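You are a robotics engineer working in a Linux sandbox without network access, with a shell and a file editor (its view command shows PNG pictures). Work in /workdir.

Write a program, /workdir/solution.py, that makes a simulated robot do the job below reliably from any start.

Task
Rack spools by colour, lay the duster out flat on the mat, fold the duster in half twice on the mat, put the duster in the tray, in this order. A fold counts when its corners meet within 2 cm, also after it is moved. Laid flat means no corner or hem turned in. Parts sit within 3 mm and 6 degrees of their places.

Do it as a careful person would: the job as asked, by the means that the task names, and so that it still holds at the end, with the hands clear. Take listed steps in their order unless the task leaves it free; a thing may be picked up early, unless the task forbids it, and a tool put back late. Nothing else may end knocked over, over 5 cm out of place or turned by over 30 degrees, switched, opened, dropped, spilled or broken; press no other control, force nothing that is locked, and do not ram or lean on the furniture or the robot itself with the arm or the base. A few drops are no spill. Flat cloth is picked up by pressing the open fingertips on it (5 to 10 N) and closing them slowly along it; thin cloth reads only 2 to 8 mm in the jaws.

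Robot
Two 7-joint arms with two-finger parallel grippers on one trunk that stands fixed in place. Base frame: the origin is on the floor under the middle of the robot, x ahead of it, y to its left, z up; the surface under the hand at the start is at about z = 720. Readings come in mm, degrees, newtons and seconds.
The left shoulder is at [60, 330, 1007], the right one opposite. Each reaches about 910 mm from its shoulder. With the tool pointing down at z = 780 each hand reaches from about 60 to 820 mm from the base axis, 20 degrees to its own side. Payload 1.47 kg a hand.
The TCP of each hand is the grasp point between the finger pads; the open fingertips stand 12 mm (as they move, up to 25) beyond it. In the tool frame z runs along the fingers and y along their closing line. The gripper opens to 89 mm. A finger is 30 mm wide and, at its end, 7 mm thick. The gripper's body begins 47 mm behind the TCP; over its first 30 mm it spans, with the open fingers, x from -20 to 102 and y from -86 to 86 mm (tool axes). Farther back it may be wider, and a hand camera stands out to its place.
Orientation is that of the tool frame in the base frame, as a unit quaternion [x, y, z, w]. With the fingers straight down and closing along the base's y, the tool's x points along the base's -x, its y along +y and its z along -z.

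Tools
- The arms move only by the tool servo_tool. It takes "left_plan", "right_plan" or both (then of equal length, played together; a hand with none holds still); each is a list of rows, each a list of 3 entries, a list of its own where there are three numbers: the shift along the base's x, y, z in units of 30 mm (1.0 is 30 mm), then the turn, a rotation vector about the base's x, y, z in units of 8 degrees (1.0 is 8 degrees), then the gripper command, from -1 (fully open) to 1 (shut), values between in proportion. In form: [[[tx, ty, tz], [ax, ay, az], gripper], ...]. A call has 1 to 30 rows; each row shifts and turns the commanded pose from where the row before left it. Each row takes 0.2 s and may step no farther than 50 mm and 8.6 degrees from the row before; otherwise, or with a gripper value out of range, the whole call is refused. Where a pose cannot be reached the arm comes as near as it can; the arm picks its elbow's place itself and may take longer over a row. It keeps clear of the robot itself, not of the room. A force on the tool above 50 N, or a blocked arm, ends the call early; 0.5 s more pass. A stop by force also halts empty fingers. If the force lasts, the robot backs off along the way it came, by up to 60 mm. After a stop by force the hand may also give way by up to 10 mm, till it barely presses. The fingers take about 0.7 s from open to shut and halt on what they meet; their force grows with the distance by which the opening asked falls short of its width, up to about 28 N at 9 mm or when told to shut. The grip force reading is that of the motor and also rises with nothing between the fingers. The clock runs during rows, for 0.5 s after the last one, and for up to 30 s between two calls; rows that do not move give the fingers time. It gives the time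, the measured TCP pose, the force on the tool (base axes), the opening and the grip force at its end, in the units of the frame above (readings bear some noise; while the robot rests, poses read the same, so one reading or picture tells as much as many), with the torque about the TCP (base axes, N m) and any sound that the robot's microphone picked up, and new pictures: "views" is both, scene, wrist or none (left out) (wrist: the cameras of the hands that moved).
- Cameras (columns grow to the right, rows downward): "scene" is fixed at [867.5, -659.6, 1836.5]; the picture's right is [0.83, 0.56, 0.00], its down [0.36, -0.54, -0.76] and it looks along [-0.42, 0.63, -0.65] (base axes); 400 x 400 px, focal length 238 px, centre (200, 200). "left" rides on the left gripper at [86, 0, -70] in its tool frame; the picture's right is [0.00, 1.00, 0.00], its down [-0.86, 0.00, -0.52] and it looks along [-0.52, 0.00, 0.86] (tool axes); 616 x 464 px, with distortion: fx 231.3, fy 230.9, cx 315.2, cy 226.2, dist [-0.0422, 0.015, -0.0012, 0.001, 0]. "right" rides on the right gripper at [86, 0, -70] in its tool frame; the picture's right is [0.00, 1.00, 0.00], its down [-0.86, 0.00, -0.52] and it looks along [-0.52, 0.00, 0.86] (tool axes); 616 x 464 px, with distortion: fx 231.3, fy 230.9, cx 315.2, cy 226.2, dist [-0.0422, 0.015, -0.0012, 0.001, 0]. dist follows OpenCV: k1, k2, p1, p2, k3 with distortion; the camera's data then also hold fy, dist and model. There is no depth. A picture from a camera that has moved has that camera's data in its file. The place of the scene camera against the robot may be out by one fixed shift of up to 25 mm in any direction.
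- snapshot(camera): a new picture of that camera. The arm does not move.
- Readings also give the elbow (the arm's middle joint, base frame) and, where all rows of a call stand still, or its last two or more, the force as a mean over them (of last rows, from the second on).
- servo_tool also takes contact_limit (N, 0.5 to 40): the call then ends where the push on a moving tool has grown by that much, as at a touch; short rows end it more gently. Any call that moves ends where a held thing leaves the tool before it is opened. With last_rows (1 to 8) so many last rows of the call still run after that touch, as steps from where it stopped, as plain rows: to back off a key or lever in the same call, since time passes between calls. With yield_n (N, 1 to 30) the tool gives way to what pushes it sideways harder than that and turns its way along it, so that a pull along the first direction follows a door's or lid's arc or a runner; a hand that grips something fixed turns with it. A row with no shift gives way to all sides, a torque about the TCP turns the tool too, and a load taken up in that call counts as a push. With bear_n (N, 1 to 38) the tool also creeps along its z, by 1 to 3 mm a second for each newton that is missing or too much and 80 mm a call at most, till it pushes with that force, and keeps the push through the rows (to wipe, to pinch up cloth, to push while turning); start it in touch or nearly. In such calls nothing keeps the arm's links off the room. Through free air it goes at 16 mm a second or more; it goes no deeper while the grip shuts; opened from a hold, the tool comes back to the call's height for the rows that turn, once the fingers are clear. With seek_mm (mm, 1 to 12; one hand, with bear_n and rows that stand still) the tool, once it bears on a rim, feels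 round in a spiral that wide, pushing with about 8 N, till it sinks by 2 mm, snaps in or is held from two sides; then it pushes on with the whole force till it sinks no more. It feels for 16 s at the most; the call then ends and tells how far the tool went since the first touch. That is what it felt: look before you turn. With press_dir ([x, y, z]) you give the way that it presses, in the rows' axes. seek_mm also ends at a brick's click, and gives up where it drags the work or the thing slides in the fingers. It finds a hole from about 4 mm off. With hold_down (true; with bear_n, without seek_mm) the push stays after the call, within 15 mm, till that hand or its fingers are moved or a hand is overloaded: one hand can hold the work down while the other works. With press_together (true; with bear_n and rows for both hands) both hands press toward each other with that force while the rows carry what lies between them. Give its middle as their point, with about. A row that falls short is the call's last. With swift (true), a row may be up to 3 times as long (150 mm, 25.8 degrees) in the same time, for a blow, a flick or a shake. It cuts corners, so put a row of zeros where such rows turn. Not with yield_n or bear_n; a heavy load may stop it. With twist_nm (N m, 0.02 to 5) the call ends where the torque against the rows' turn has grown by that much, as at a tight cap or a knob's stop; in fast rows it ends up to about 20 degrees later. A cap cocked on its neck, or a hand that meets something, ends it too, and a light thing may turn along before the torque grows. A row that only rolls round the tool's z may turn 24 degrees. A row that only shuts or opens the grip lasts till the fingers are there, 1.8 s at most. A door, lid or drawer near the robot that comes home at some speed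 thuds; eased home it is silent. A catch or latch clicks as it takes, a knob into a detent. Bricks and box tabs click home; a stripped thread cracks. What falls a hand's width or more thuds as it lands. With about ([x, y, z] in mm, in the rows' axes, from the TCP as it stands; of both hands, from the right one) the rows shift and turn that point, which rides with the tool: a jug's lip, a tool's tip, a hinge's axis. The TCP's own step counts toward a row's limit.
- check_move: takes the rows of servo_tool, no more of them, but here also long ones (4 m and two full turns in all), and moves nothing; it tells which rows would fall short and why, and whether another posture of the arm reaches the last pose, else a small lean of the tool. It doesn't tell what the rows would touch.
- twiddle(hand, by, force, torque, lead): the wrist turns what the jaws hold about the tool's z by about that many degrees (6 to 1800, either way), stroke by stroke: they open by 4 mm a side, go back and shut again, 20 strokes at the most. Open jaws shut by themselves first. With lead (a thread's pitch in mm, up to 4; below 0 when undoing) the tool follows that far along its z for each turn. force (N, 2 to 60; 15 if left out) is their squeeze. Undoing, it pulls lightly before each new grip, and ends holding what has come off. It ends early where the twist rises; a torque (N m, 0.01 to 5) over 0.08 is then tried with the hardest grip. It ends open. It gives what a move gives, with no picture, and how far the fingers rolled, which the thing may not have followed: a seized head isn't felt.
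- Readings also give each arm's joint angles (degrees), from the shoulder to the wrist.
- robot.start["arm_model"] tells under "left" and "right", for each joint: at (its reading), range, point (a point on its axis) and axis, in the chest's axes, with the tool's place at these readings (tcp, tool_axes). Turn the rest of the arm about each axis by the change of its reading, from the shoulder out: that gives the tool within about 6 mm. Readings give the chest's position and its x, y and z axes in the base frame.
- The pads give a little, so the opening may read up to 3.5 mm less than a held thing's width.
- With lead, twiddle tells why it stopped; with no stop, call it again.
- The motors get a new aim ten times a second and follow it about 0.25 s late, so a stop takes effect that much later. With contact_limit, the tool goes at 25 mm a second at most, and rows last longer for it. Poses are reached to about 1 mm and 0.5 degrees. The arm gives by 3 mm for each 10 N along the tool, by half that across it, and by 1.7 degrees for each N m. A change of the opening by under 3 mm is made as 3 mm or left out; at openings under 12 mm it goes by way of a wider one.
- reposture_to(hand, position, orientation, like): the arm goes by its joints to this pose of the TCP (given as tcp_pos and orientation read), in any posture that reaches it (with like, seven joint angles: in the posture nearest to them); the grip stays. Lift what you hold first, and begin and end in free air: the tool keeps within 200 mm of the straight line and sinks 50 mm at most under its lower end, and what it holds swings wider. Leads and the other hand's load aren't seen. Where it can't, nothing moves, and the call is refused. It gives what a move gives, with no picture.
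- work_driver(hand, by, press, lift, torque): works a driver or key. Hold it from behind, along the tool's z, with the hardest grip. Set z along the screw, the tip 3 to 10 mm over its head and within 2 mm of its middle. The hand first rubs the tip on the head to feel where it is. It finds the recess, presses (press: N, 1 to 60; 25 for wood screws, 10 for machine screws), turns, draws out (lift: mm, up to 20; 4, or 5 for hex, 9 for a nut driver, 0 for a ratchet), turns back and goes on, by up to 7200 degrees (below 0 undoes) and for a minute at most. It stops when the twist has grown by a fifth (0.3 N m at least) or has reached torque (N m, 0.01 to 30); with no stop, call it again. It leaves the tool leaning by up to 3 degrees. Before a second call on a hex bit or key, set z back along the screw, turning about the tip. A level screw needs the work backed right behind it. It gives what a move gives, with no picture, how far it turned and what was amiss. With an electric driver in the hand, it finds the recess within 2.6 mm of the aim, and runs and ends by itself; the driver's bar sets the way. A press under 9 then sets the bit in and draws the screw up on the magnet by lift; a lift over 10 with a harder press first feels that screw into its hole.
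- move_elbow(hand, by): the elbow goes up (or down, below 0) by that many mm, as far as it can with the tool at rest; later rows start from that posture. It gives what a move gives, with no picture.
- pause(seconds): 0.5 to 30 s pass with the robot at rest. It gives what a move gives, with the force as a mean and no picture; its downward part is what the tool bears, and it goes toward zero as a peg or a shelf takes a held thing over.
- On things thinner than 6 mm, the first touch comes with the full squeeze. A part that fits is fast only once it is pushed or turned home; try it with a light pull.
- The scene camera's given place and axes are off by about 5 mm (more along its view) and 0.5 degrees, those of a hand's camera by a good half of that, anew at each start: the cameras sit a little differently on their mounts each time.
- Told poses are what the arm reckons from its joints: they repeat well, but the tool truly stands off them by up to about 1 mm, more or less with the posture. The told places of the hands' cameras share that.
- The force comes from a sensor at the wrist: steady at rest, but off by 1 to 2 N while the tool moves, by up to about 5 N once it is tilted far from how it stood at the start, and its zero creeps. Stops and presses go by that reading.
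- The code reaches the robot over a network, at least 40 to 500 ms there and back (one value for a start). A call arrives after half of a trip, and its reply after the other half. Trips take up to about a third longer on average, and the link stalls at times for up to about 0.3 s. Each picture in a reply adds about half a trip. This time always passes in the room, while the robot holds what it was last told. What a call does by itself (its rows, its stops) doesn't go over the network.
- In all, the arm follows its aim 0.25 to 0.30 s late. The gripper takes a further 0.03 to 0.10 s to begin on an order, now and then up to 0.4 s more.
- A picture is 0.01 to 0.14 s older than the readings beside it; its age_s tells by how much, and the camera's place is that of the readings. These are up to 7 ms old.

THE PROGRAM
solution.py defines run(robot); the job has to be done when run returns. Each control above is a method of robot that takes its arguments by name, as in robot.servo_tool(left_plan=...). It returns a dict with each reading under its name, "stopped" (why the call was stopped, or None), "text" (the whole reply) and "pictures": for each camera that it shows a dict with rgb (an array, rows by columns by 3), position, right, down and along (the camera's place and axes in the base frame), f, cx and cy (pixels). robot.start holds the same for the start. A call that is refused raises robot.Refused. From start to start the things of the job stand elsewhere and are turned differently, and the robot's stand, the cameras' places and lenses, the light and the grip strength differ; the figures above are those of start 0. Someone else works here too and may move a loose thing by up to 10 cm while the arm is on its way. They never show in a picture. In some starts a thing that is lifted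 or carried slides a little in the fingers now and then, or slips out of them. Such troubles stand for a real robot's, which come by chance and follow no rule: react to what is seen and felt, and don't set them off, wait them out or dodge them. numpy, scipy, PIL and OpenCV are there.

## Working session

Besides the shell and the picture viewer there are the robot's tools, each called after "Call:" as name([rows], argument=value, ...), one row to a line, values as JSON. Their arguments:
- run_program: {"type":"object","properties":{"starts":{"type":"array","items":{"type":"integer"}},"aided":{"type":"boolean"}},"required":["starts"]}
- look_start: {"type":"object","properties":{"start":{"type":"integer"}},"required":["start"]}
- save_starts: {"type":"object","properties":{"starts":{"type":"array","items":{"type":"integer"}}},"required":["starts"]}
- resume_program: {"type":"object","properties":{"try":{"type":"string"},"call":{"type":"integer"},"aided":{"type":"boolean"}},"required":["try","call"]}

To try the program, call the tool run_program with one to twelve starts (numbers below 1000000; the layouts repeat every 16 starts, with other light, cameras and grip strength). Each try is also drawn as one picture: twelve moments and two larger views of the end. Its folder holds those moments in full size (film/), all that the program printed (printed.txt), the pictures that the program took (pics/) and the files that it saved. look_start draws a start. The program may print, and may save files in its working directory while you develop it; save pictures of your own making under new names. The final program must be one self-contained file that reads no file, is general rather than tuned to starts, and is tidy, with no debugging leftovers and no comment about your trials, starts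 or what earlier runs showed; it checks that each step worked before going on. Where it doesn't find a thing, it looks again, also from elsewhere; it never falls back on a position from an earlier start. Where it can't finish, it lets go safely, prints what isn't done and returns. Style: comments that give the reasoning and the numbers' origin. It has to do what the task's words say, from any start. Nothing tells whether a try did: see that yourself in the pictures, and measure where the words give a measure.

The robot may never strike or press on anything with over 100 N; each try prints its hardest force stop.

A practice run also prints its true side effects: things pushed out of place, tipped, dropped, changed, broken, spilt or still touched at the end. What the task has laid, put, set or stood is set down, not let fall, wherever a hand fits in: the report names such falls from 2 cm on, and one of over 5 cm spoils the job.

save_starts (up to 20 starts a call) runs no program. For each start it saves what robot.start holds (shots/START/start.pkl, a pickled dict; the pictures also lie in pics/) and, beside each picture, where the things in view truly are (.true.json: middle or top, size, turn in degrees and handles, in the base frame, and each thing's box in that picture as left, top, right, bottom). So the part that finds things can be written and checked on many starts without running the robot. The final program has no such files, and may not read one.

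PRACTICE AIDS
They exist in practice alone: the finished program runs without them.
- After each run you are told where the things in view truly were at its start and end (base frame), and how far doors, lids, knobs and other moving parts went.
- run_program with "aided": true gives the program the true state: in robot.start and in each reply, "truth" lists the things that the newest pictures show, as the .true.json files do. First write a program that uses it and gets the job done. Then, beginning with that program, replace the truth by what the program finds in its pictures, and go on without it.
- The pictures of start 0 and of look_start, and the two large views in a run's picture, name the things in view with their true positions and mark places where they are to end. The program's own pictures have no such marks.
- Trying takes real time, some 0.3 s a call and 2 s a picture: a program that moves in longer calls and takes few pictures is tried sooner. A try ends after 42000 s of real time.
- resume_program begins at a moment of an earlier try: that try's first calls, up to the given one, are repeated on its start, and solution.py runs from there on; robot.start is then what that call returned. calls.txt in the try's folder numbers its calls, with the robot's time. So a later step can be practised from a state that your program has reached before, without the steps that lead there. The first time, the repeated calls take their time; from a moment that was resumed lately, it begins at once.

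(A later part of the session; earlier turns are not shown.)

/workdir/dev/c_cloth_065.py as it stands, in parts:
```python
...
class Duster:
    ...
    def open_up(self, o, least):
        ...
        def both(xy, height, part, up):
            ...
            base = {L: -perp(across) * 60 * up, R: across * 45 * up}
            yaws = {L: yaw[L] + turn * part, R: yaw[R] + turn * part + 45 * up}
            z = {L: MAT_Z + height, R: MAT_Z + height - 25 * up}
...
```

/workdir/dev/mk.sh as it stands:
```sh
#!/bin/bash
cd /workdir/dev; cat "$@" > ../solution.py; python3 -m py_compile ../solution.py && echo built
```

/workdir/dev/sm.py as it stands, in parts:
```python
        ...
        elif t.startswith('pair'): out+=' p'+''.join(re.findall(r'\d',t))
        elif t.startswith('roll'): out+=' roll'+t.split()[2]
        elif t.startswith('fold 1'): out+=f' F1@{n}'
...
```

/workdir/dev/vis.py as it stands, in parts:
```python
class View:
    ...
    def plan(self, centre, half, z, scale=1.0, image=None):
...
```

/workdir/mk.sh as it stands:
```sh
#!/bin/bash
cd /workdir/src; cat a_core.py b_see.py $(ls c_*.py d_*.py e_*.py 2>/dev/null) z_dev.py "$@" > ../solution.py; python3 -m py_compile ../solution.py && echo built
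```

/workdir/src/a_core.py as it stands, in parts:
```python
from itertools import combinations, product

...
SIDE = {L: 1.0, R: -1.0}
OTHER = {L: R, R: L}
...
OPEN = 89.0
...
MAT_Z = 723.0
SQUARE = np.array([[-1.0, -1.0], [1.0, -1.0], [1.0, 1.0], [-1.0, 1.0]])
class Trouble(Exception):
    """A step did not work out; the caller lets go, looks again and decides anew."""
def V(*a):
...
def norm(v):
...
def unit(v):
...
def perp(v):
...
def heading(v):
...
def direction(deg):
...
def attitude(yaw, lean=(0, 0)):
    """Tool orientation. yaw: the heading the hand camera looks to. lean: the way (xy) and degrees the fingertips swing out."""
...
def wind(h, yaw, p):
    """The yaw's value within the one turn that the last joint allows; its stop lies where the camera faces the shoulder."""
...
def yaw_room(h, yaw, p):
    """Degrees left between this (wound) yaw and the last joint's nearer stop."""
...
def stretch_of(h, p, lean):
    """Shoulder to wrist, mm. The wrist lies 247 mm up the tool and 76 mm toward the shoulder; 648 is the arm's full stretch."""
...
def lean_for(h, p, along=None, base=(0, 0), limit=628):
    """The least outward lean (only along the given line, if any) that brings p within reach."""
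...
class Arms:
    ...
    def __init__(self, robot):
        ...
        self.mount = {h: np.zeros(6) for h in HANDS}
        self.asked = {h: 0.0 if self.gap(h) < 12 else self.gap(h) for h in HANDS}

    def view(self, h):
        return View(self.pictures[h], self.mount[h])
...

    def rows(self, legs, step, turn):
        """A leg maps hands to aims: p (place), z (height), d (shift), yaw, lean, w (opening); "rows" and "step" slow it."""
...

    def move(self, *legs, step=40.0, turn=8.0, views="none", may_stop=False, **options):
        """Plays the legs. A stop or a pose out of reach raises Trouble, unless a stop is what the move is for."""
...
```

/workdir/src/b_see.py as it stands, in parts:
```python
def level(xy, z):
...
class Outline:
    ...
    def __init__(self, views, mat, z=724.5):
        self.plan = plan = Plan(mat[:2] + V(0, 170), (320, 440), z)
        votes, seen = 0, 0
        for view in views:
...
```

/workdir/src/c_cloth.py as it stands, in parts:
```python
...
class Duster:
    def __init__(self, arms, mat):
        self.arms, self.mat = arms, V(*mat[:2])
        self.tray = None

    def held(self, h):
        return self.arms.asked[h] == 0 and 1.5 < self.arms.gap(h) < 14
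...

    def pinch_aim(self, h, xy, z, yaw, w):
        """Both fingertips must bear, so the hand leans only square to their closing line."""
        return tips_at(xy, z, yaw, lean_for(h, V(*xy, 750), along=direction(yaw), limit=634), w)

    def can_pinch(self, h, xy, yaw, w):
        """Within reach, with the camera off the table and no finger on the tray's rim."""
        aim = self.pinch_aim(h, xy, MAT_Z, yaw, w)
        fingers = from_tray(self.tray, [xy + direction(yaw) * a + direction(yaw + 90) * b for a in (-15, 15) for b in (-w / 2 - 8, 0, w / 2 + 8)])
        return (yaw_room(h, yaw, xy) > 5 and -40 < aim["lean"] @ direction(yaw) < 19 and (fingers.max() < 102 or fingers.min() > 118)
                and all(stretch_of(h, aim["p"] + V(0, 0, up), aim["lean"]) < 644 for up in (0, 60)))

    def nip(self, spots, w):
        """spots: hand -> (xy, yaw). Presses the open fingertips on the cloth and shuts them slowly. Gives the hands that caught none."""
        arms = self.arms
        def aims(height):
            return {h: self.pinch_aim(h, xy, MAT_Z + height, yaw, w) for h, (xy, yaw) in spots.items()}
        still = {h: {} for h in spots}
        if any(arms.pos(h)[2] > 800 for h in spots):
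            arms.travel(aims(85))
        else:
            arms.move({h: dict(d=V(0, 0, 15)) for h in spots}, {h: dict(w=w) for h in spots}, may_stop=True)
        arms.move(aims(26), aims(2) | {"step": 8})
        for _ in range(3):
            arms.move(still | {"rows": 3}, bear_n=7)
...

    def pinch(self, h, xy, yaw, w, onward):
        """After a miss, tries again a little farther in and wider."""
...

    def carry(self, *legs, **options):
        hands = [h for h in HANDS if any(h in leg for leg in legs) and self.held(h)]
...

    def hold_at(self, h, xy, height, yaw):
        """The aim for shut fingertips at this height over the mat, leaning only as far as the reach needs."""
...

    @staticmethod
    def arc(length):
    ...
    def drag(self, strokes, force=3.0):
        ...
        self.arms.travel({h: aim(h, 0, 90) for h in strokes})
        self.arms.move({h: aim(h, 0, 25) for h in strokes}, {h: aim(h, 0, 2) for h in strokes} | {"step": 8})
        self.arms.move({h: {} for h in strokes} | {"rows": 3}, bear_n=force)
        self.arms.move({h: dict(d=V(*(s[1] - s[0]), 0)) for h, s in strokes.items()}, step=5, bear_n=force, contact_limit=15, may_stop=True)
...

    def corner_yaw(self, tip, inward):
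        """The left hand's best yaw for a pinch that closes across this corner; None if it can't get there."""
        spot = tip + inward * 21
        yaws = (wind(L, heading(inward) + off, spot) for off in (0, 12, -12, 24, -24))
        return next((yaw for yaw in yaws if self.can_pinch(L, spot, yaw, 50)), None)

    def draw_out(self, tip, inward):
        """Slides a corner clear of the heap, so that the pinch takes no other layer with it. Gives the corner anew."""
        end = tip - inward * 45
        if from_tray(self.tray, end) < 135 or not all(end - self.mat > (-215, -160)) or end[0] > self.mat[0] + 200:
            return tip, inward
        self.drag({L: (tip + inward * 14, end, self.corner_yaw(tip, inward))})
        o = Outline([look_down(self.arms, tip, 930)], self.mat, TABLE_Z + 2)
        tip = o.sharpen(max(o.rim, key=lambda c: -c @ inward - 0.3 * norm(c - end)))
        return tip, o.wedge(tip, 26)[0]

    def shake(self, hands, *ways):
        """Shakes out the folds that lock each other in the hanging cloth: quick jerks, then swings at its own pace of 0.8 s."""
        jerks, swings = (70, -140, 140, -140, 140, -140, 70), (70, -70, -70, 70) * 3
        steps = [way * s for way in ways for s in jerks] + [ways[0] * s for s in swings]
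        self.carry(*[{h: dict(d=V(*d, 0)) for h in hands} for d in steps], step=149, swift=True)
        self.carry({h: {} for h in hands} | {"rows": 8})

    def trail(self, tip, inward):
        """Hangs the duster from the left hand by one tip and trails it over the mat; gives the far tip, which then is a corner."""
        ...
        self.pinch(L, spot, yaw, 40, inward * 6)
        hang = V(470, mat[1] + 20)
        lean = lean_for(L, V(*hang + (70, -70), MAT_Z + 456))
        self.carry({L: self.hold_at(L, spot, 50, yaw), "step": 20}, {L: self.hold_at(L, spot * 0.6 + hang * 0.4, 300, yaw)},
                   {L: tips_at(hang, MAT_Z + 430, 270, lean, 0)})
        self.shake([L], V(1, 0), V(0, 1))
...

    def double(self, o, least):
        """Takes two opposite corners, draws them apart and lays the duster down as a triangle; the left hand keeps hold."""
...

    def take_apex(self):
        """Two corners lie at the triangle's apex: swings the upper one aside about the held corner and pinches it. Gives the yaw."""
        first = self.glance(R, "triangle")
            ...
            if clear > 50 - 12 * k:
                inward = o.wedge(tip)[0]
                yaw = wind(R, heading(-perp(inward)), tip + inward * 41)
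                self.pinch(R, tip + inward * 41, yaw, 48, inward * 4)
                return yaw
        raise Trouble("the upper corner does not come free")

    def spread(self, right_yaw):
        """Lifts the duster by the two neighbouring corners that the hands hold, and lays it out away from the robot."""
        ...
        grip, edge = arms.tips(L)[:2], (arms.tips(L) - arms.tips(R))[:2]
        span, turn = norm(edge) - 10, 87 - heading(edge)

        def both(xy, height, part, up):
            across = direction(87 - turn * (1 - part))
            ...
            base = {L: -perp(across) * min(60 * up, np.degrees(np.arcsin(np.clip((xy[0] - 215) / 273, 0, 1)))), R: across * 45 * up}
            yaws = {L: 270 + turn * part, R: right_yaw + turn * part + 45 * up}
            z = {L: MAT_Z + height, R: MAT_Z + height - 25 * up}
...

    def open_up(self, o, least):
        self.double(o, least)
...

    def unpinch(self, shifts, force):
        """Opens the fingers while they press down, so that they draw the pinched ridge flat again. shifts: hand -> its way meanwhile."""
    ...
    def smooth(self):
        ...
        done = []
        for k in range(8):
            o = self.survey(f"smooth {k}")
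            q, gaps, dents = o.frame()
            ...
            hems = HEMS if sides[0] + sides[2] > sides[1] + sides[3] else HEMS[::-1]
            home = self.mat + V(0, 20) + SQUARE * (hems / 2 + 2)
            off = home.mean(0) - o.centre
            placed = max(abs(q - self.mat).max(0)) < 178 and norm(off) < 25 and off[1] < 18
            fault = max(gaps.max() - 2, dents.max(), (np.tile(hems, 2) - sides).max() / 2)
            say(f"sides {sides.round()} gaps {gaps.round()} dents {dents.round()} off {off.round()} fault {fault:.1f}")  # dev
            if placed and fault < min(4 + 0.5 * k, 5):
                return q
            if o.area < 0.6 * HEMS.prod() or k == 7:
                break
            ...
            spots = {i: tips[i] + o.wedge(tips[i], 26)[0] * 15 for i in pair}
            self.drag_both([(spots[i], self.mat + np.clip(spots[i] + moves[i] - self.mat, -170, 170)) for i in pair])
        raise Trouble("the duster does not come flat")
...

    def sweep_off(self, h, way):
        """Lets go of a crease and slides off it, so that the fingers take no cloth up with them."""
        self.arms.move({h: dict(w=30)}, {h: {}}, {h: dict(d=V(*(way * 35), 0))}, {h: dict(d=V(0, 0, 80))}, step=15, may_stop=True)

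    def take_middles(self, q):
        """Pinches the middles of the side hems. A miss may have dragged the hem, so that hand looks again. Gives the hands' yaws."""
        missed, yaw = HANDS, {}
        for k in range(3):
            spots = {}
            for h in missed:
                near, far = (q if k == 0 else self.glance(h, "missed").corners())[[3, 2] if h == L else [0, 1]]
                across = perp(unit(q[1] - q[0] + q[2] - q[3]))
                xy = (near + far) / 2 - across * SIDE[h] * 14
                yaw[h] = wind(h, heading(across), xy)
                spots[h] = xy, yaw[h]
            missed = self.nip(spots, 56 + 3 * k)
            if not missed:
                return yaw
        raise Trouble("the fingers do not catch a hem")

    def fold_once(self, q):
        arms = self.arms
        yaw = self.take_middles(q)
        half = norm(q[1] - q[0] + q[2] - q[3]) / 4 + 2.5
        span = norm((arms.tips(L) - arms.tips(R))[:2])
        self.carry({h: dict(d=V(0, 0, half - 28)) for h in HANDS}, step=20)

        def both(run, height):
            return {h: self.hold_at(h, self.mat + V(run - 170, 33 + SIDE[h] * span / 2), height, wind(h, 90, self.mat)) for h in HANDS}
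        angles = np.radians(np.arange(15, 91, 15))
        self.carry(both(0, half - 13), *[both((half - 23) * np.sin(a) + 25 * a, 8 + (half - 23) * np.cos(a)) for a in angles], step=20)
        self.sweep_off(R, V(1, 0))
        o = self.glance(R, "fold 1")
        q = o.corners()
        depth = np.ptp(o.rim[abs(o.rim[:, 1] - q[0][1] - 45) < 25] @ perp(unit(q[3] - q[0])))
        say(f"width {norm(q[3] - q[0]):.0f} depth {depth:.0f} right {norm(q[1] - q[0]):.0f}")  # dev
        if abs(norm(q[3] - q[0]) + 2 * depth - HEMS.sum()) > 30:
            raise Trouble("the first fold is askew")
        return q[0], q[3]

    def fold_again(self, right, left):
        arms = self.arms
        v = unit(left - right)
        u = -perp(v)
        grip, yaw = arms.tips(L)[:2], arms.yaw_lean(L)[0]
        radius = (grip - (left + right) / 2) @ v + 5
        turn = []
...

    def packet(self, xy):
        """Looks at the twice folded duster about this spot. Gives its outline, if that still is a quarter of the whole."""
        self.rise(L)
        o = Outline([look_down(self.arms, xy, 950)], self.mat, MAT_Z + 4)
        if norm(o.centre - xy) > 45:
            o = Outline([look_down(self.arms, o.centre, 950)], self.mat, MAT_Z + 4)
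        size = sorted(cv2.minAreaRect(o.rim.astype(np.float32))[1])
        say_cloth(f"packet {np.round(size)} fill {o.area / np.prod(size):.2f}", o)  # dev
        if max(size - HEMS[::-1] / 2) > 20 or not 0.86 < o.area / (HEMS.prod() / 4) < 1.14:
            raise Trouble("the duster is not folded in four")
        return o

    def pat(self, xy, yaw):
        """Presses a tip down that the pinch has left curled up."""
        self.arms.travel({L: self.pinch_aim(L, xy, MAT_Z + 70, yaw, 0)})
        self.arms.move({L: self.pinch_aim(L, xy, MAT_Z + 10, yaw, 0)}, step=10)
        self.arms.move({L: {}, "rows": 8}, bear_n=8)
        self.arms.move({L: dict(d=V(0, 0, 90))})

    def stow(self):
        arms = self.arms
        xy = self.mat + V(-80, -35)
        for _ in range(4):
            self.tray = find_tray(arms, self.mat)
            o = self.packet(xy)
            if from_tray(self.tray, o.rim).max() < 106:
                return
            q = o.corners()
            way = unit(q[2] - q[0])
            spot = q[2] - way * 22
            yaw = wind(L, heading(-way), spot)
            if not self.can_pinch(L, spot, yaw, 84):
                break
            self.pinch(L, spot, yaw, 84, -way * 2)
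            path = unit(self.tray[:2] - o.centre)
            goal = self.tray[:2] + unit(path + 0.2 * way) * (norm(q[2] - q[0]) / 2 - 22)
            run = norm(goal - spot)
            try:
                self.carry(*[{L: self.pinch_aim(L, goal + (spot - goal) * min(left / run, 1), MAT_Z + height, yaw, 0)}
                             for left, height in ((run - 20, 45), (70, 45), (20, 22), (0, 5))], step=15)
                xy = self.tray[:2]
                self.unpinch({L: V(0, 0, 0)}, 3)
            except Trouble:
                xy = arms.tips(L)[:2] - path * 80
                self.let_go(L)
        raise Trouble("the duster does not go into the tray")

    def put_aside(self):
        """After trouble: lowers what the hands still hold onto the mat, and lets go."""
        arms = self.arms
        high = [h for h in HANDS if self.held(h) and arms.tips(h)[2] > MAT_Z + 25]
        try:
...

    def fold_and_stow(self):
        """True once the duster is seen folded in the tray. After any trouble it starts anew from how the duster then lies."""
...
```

```bash
cd /workdir && cp src/a_core.py dev/a_core_081.py && python3 - <<'P'
import re
p='src/a_core.py'; s=open(p).read()
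s=s.replace("from itertools import combinations, product","from itertools import combinations")
s=s.replace('''        self.asked = {h: 0.0 if self.gap(h) < 12 else self.gap(h) for h in HANDS}
''','''        self.asked = {h: 0.0 if self.gap(h) < 12 else self.gap(h) for h in HANDS}
        self.rack = None
''')
old=s[s.index("    def rows(self, legs, step, turn):"):s.index("    def move(self")]
new='''    def room(self, p, yaw, lean, w):
        """How far a hand's body stays above the height of the tray's rim, and all of the hand from the filled rack."""
        if self.rack is None:
            return 99.0
        rail = [[x, y * (55 + 0.35 * w), -47] for x in (-20, 20) for y in (-1, 1)]
        camera = [[x, y, z] for x in (60, 102) for y in (-20, 20) for z in (-47, -90)]
        tips = [[x, y * (w / 2 + 7), tip_length(w)] for x in (-15, 15) for y in (-1, 1)]
        pts = p + attitude(yaw, lean).apply(rail + camera + tips)
        a, b = self.rack
        foot = a + np.outer(np.clip((pts - a) @ unit(b - a), 0, norm(b - a)), unit(b - a))
        aside = np.linalg.norm((pts - foot)[:, :2], axis=1)
        return min(pts[:-4, 2].min() - TRAY_RIM_Z, np.maximum(aside - 30, pts[:, 2] - a[2]).min())

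    def rows(self, legs, step, turn):
        """A leg maps hands to aims: p (place), z (height), d (shift), yaw, lean, w (opening); "rows" and "step" slow it."""
        path = {h: [np.r_[self.pos(h), self.yaw_lean(h)[0], self.yaw_lean(h)[1], self.asked[h]]] for h in HANDS}
        for leg in legs:
            goal, n = {}, leg.get("rows", 1)
            for h in HANDS:
                g, aim = path[h][-1].copy(), leg.get(h, {})
                g[:3] = aim.get("p", g[:3]) + aim.get("d", 0)
                g[2], g[3], g[4:6], g[6] = aim.get("z", g[2]), aim.get("yaw", g[3]), aim.get("lean", g[4:6]), aim.get("w", g[6])
                e = g - path[h][-1]
                n = max(n, int(np.ceil(norm(e[:3]) / leg.get("step", step))), int(np.ceil((abs(e[3]) + norm(e[4:6])) / turn)))
                goal[h] = g
            for h in HANDS:
                path[h] += list(np.linspace(path[h][-1], goal[h], n + 1)[1:])
        rows = {h: [] for h in HANDS if any(h in leg for leg in legs)}
        for h in rows:
            rooms = [min(self.room(a[:3], a[3], a[4:6], a[6]), norm((a - b)[:3]) - 165) for a, b in zip(path[h], path[OTHER[h]])]
            if min(rooms) < 8: log("   ~ room", _state["n"] + 2, h, round(rooms[0]), round(min(rooms)), path[h][np.argmin(rooms)].round().tolist())  # dev
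            if min(rooms) < min(rooms[0], 1) - 1:
                raise Trouble("a hand has no room for its move")
            for a, b in zip(path[h], path[h][1:]):
                spin = (attitude(b[3], b[4:6]) * attitude(a[3], a[4:6]).inv()).as_rotvec(degrees=True)
                rows[h].append([((b - a)[:3] / 30).tolist(), (spin / 8).tolist(), float(np.clip(1 - 2 * b[6] / OPEN, -1, 1))])
        return rows

'''
s=s.replace(old,new)
open(p,'w').write(s)

p='src/b_see.py'; s=open(p).read()
s=s.replace('''        self.plan = plan = Plan(mat[:2] + V(0, 170), (320, 440), z)
''','''        self.views = views
        self.plan = plan = Plan(mat[:2] + V(0, 170), (320, 440), z)
''')
s+='''
    def layers(self):
        """For a folded duster, on the two sides that meet at its near right corner: how far the top ends short, and the width across."""
        tip, found = self.corners()[0], []
        for end, sign in zip(self.corners()[[1, 3]], (1, -1)):
            u = unit(end - tip)
            along, across = (self.rim - tip) @ u, (self.rim - tip) @ perp(u)
            near = (along > 15) & (along < 75) & (abs(across) < 20)
            slope, shift = np.polyfit(along[near], across[near], 1)
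            p, u = tip + perp(u) * shift, unit(u + perp(u) * slope)
            inward, steps = perp(u) * sign, []
            along, across = np.arange(15, 61.0)[:, None, None], np.arange(40.0)[:, None]
            for slope in np.arange(-0.2, 0.11, 0.05):
                xy = p + along * u + (across + slope * along) * inward
                grey = self.views[0].sample(level(xy, self.plan.z + 1))[0][..., :2].mean((0, 2))
                beyond = np.r_[grey[8:], [grey[-1]] * 4]
                rise = (grey[4:] - grey[:-4] - 0.5 * (beyond - grey[4:]).clip(0)) / grey[4:]
                steps += [(r, at) for r, at in zip(rise, across[2:-2, 0]) if at + slope * 60 > 6]
            rise, at = max(steps)
            depth = (self.rim[abs((self.rim - p) @ u - 35) < 10] - p) @ inward
            found.append((at if rise > 0.028 else 0.0, np.median(depth[depth > 70]) - np.median(depth[depth < 70])))
        return np.array(found).T
'''
open(p,'w').write(s)

p='src/c_cloth.py'; s=open(p).read()
def rep(a,b,new):
    global s
    i=s.index(a); j=s.index(b,i) if b else len(s)
    s=s[:i]+new+s[j:]
rep("    def __init__(self, arms, mat):","    def held",'''    def __init__(self, arms, mat):
        self.arms, self.mat = arms, V(*mat[:2])
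        self.tray, self.hems, self.folded = None, HEMS, False

''')
rep("    def pinch_aim","    def nip",'''    def pinch_aim(self, h, xy, z, yaw, w):
        """Both fingertips must bear, so the hand leans only square to their closing line: to reach, or to lift its camera off the rack."""
        lean = lean_for(h, V(*xy, 750), along=direction(yaw), limit=634)
        leans = [lean - direction(yaw) * more for more in (0, 10, 20)]
        return tips_at(xy, z, yaw, next((a for a in leans if self.arms.room(**tips_at(xy, MAT_Z, yaw, a, w)) > 8), lean), w)

    def can_pinch(self, h, xy, yaw, w):
        """Within reach, with room for the hand and no finger on the tray's rim."""
        aim = self.pinch_aim(h, xy, MAT_Z, yaw, w)
        fingers = from_tray(self.tray, [xy + direction(yaw) * a + direction(yaw + 90) * b for a in (-15, 15) for b in (-w / 2 - 8, 0, w / 2 + 8)])
        return (yaw_room(h, yaw, xy) > 5 and -40 < aim["lean"] @ direction(yaw) < 19 and (fingers.max() < 102 or fingers.min() > 118)
                and self.arms.room(**aim) > 3 and all(stretch_of(h, aim["p"] + V(0, 0, up), aim["lean"]) < 644 for up in (0, 60)))

    def pinch_yaw(self, h, xy, best, w, slack=24):
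        """The yaw nearest to the best one at which the hand can pinch here; None if there is none."""
        yaws = (wind(h, best + off, xy) for off in sorted(range(-slack, slack + 1, 12), key=abs))
        return next((yaw for yaw in yaws if self.can_pinch(h, xy, yaw, w)), None)

''')
s=s.replace('''        arms.move(aims(26), aims(2) | {"step": 8})
''','''        arms.move(aims(26))
        arms.move(aims(2), step=5, contact_limit=12, may_stop=True)
''')
rep("    def pinch(self","    def carry",'''    def pinch(self, h, xy, best_yaw, w, onward, slack=24):
        """After a miss, tries again a little farther on and wider. Gives the yaw."""
        for k in range(3):
            spot, wide = xy + onward * k, min(w + 5 * k, 84)
            yaw = self.pinch_yaw(h, spot, best_yaw, wide, slack)
            if yaw is None:
                raise Trouble("the hand can't get at the duster")
            if not self.nip({h: (spot, yaw)}, wide):
                return yaw
        raise Trouble("the fingers found no cloth")

''')
rep("    def hold_at","    @staticmethod",'''    def hold_at(self, h, xy, height, yaw, w=0):
        """The aim for the fingertips at this height over the mat, leaning only as far as the reach needs."""
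        return tips_at(xy, MAT_Z + height, yaw, lean_for(h, V(*xy, MAT_Z + height + 26)), w)

    def let_go(self, *hands):
        self.arms.move({h: dict(w=40) for h in hands}, {h: {} for h in hands},
                       {h: dict(d=V(0, 0, 40 * (self.arms.pos(h)[2] < 900))) for h in hands} | {"step": 15}, may_stop=True)
        self.rise(*hands)

''')
s=s.replace('''        self.arms.move({h: aim(h, 0, 25) for h in strokes}, {h: aim(h, 0, 2) for h in strokes} | {"step": 8})
''','''        self.arms.move({h: aim(h, 0, 25) for h in strokes})
        self.arms.move({h: aim(h, 0, 2) for h in strokes}, step=5, contact_limit=12, may_stop=True)
''')
rep("    def corner_yaw","    def draw_out",'''    def corner_yaw(self, tip, inward):
        """The left hand's yaw for a pinch that closes across this corner; None if it can't get there."""
        return self.pinch_yaw(L, tip + inward * 21, heading(inward), 50)

    def take_tip(self, tip, inward):
        self.pinch(L, tip + inward * 21, heading(inward), 40, inward * 6)

    def take_hold(self, o):
        """The left hand takes a corner or, where none lies free, the top layer. True if it is a corner."""
        tip, inward = o.best_corner(lambda c: 500 * (self.corner_yaw(c, o.wedge(c, 26)[0]) is None))
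        say(f"corner {tip.round()} out {heading(-inward):.0f}")  # dev
        if not self.folded and self.corner_yaw(tip, inward) is not None:
            self.take_tip(*self.draw_out(tip, inward))
            return True
        tip = o.corners()[0]
        inward = unit(o.centre - tip)
        self.pinch(L, tip + inward * 50 if self.folded else o.centre, heading(inward), 56, inward * 8, 180)
        self.folded = False
        return False

''')
rep("    def trail","        hang = V(470",'''    def trail(self):
        """Hangs the duster from the left hand and trails it over the mat; gives the far tip, which then is a corner, and the way in."""
        arms, mat = self.arms, self.mat
''')
s=s.replace('''        self.carry({L: self.hold_at(L, spot, 50, yaw), "step": 20}, {L: self.hold_at(L, spot * 0.6 + hang * 0.4, 300, yaw)},
''','''        self.carry({L: dict(d=V(0, 0, 48)), "step": 20}, {L: self.hold_at(L, arms.tips(L)[:2] * 0.6 + hang * 0.4, 300, arms.yaw_lean(L)[0])},
''')
rep("    def double","    def take_apex",'''    def double(self, o):
        """Takes two opposite corners, draws them apart and lays the duster down as a triangle; the left hand keeps hold."""
        arms, mat = self.arms, self.mat
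        trusted = 2 * self.take_hold(o)

        def both(x, height):
            return {h: self.hold_at(h, mat + V(x, 35 + SIDE[h] * span / 2), height, 270 if h == L else -90) for h in HANDS}
        for _ in range(6):
            self.park(R)
            tip, inward = self.trail()
            if not trusted or norm(tip - arms.tips(L)[:2]) < 300:
                self.let_go(L)
                self.park(R)
                self.take_tip(tip, inward)
                trusted = 2
                continue
            self.pinch(R, tip + inward * 22, heading(-inward), 56, inward * 8)
            span = norm((arms.tips(L) - arms.tips(R))[:2]) - 15
            self.carry({h: dict(d=V(0, -SIDE[h] * 7, 40)) for h in HANDS} | {"step": 20}, both(min(520 - mat[0], 0), 250), step=30)
            span = self.tauten(max(400 - span, 20), 25)
            say(f"span {span + 25:.0f}")  # dev
            self.shake(HANDS, V(1, 0))
            if span + 25 > 378:
                self.carry(both(80, 240), *[both(80 - run, height) for run, height in self.arc(195)], step=30)
                self.let_go(R)
                return
            self.let_go(R)
            trusted -= 1
        raise Trouble("the duster stays bunched")

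    def take_across(self, tip, inward):
        """The right hand pinches a corner with its fingers closing along the diagonal."""
        self.pinch(R, tip + inward * 41, heading(-perp(inward)), 48, inward * 4)

''')
s=s.replace('''swings the upper one aside about the held corner and pinches it. Gives the yaw."""''','''swings the upper one aside about the held corner and pinches it."""''')
rep("                inward = o.wedge(tip)[0]\n                yaw = wind(R","        raise Trouble(\"the upper",'''                return self.take_across(tip, o.wedge(tip)[0])
''')
s=s.replace("    def spread(self, right_yaw):","    def spread(self):")
s=s.replace('''        span, turn = norm(edge) - 10, 87 - heading(edge)
''','''        span, turn = norm(edge) - 10, 87 - heading(edge)
        yaw = {h: arms.yaw_lean(h)[0] for h in HANDS}
''')
s=s.replace("yaws = {L: 270 + turn * part, R: right_yaw + turn * part + 45 * up}","yaws = {L: yaw[L] + turn * part, R: yaw[R] + turn * part + 45 * up}")
rep("    def open_up","    def unpinch",'''    def take_far_corners(self, o):
        right, left = o.corners()[1:3]
        self.take_tip(left, o.wedge(left)[0])
        self.take_across(right, o.wedge(right)[0])

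''')
s=s.replace('''        for k in range(8):
            o = self.survey''','''        for k in range(6):
            o = self.survey''')
s=s.replace("home = self.mat + V(0, 20) + SQUARE * (hems / 2 + 2)","home = self.mat + V(0, 164 - hems[1] / 2) + SQUARE * (hems / 2 + 2)")
s=s.replace("placed = max(abs(q - self.mat).max(0)) < 178 and norm(off) < 25 and off[1] < 18","placed = abs(q - self.mat).max() < 178 and q[:, 1].min() > self.mat[1] - 150")
s=s.replace('''            if placed and fault < min(4 + 0.5 * k, 5):
                return q
            if o.area < 0.6 * HEMS.prod() or k == 7:''','''            if placed and fault < 5:
                self.hems = hems
                return q
            if o.area < 0.6 * HEMS.prod() or k == 5:''')
s=s.replace("np.clip(spots[i] + moves[i] - self.mat, -170, 170)","np.clip(spots[i] + moves[i] - self.mat, (-170, -160), 170)")
rep("    def sweep_off","    def take_middles",'''    def sweep_off(self, h, way):
        """Lets go of a crease and slides off it, so that the fingers take no cloth up with them."""
        xy, yaw = self.arms.tips(h)[:2] + way * 35, self.arms.yaw_lean(h)[0]
        self.arms.move({h: dict(w=30)}, {h: {}}, *[{h: self.hold_at(h, xy, height, yaw, 30)} for height in (8, 88)], step=15, may_stop=True)

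''')
rep("    def take_middles","    def fold_again",'''    def take_middles(self, q):
        """Pinches the middles of the side hems. A miss may have dragged the hem, so that hand looks again."""
        missed, across = HANDS, perp(unit(q[1] - q[0] + q[2] - q[3]))
        for k in range(3):
            spots = {}
            for h in missed:
                if k:
                    self.let_go(h)
                near, far = (self.glance(h, "missed").corners() if k else q)[[3, 2] if h == L else [0, 1]]
                xy = (near + far) / 2 - across * SIDE[h] * 14
                spots[h] = xy, wind(h, heading(across * SIDE[h]), xy)
            missed = self.nip(spots, 56 + 3 * k)
            if not missed:
                return
        raise Trouble("the fingers do not catch a hem")

    def fold_once(self, q):
        arms = self.arms
        self.take_middles(q)
        self.folded = True
        half = self.hems[0] / 2 + 2.5
        span = norm((arms.tips(L) - arms.tips(R))[:2])

        def both(run, height):
            return {h: self.hold_at(h, self.mat + V(run - 170, 33 + SIDE[h] * span / 2), height, 90 * SIDE[h]) for h in HANDS}
        self.carry({h: dict(d=V(0, 0, 50)) for h in HANDS}, {h: self.hold_at(h, arms.tips(h)[:2], half + 5, arms.yaw_lean(h)[0]) for h in HANDS},
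                   both(0, half + 5), {h: {} for h in HANDS} | {"rows": 5}, step=20)
        angles = np.radians(np.arange(15, 91, 15))
        self.carry(*[both((half - 23) * np.sin(a) + 25 * a, 8 + (half - 23) * np.cos(a)) for a in angles], step=20)
        self.sweep_off(R, V(1, 0))
        o = self.glance(R, "fold 1")
        q = o.corners()
        depth = np.ptp(o.rim[abs(o.rim[:, 1] - q[0][1] - 45) < 25] @ perp(unit(q[3] - q[0])))
        say(f"width {norm(q[3] - q[0]):.0f} depth {depth:.0f} right {norm(q[1] - q[0]):.0f}")  # dev
        if abs(norm(q[3] - q[0]) - self.hems[1]) > 15 or abs(depth - half) > 9:
            raise Trouble("the first fold is askew")
        return q[0], q[3]

''')
s=s.replace("radius = (grip - (left + right) / 2) @ v + 5","radius = (grip - (left + right) / 2) @ v + 2.5")
rep("    def packet","    def pat",'''    def packet(self, xy):
        """Looks at the twice folded duster about this spot. Gives its outline, if its four corners lie together."""
        self.rise(L)
        o = Outline([look_down(self.arms, xy, 950)], self.mat, MAT_Z + 4)
        if norm(o.centre - xy) > 45:
            o = Outline([look_down(self.arms, o.centre, 950)], self.mat, MAT_Z + 4)
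        say_cloth(f"packet {o.area / (HEMS.prod() / 4):.2f}", o)  # dev
        if not 0.86 < o.area / (HEMS.prod() / 4) < 1.14:
            raise Trouble("the duster is not folded in four")
        short, size = o.layers()
        over = size - self.hems[::-1] / 2
        say(f"layers {short} over {over.round(1)}")  # dev
        if norm(short) > 16.5 or not -3 < over[0] < 7 or over[1] > 11.5:
            raise Trouble("the corners do not meet")
        return o

''')
rep("    def stow","    def put_aside",'''    def stow(self):
        arms = self.arms
        xy = self.mat + V(-80, -35)
        for _ in range(3):
            self.tray = find_tray(arms, self.mat)
            o = self.packet(xy)
            if from_tray(self.tray, o.rim).max() < 106:
                return
            q = o.corners()
            way, diagonal = unit(q[2] - q[0]), norm(q[2] - q[0])
            spot = q[2] - way * 22
            yaw = self.pinch(L, spot, heading(-way), 84, -way * 2, 0)
            trailing = unit(unit(self.tray[:2] - o.centre) + 0.2 * way)
            goal = self.tray[:2] + trailing * (diagonal / 2 - 22)
            run = norm(goal - spot)
            try:
                self.carry(*[{L: self.pinch_aim(L, goal + (spot - goal) * min(left / run, 1), MAT_Z + height, yaw, 0)}
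                             for left, height in ((run - 20, 45), (70, 45), (20, 22), (0, 5))], step=15)
            except Trouble:
                xy = arms.tips(L)[:2] - trailing * 80
                self.let_go(L)
                continue
            self.let_go(L)
            xy = self.tray[:2]
            q = Outline([look_down(arms, xy, 950)], self.mat, MAT_Z + 4).corners()
            say_cloth("packet released")  # dev
            for spot in (goal, q[0] + unit(q[2] - q[0]) * 14):
                if self.can_pinch(L, spot, yaw, 0):
                    self.pat(spot, yaw)
        raise Trouble("the duster does not go into the tray")

''')
rep("    def fold_and_stow",None,'''    def fold_and_stow(self, attempts=10):
        """True once the duster is seen folded in the tray. After any trouble it starts anew from how the duster then lies."""
        relaid = False
        for _ in range(attempts):
            try:
                self.tray = find_tray(self.arms, self.mat)
                o = self.search()
                relaid = not relaid and not self.folded and o.area > 0.8 * HEMS.prod()
                if relaid:
                    say("* relay")  # dev
                    self.take_far_corners(o)
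                else:
                    self.double(o)
                    self.take_apex()
                self.spread()
                q = self.smooth()
                say("FLAT")  # dev
                self.fold_again(*self.fold_once(q))
                self.stow()
                return True
            except Trouble as trouble:
                say("TROUBLE " + str(trouble), HANDS)  # dev
                self.put_aside()
        return False
''')
open(p,'w').write(s)
P
cat > src/r1.py <<'P'


def run(robot):
    arms = Arms(robot)
    _state["arms"] = arms
    mat = find_mat(arms)
    cloth = Duster(arms, mat)
    cloth.park(L)
    spools = Spools(arms, mat)
    say(f"SPOOLS {spools.rack_all()}")
    arms.rack = [spools.pegs[i][0] + V(0, 0, SPOOL_H) for i in (0, -1)]
    log("rack", [c.round(1).tolist() for c in arms.rack])
    say(f"DUSTER {cloth.fold_and_stow(4)}")
    cloth.park(L)
P
./mk.sh r1.py; grep -n "def search" -A6 src/c_cloth.py
```

```text
built
136:    def search(self):
137-        """Finds the duster anywhere on the bench, and gives its outline from straight above."""
138-        self.park(R)
139-        self.rise(L)
140-        for place in ((-60, 180), (-60, -50), (-60, 400), (80, 120)):
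141-            try:
142-                o = Outline([look_down(self.arms, self.mat + place, 1100)], self.mat, TABLE_Z + 2)
```

```bash
cd /workdir && python3 - <<'P'
p='src/c_cloth.py'; s=open(p).read()
s=s.replace('''        self.park(R)
        self.rise(L)
        for place in ((-60, 180)''','''        self.park(R)
        self.rise(L)
        try:
            self.tray = find_tray(self.arms, self.mat)
        except Trouble:
            if self.tray is None:
                raise
        for place in ((-60, 180)''')
s=s.replace('''                self.tray = find_tray(self.arms, self.mat)
                o = self.search()
''','''                o = self.search()
''')
open(p,'w').write(s)
p='dev/sm.py'; s=open(p).read()
s=s.replace("        elif t.startswith('roll')","        elif t.startswith('layers'): out+=' '+re.sub(r'\\s+',' ',t[7:]).replace('. ',' ').replace('.]',']').replace('[ ','[').replace(' over ','')\n        elif t.startswith('width'): out+='({}x{})'.format(*re.findall(r'\\d+',t)[:2])\n        elif t.startswith('roll')")
s=s.replace("            continue\n        n,t","            if l.startswith('   ~'): out+=' ~'+' '.join(l.split()[2:6]).replace('right','R').replace('left','L')\n            continue\n        n,t")
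open(p,'w').write(s)
P
./mk.sh r1.py
```

```text
built
```

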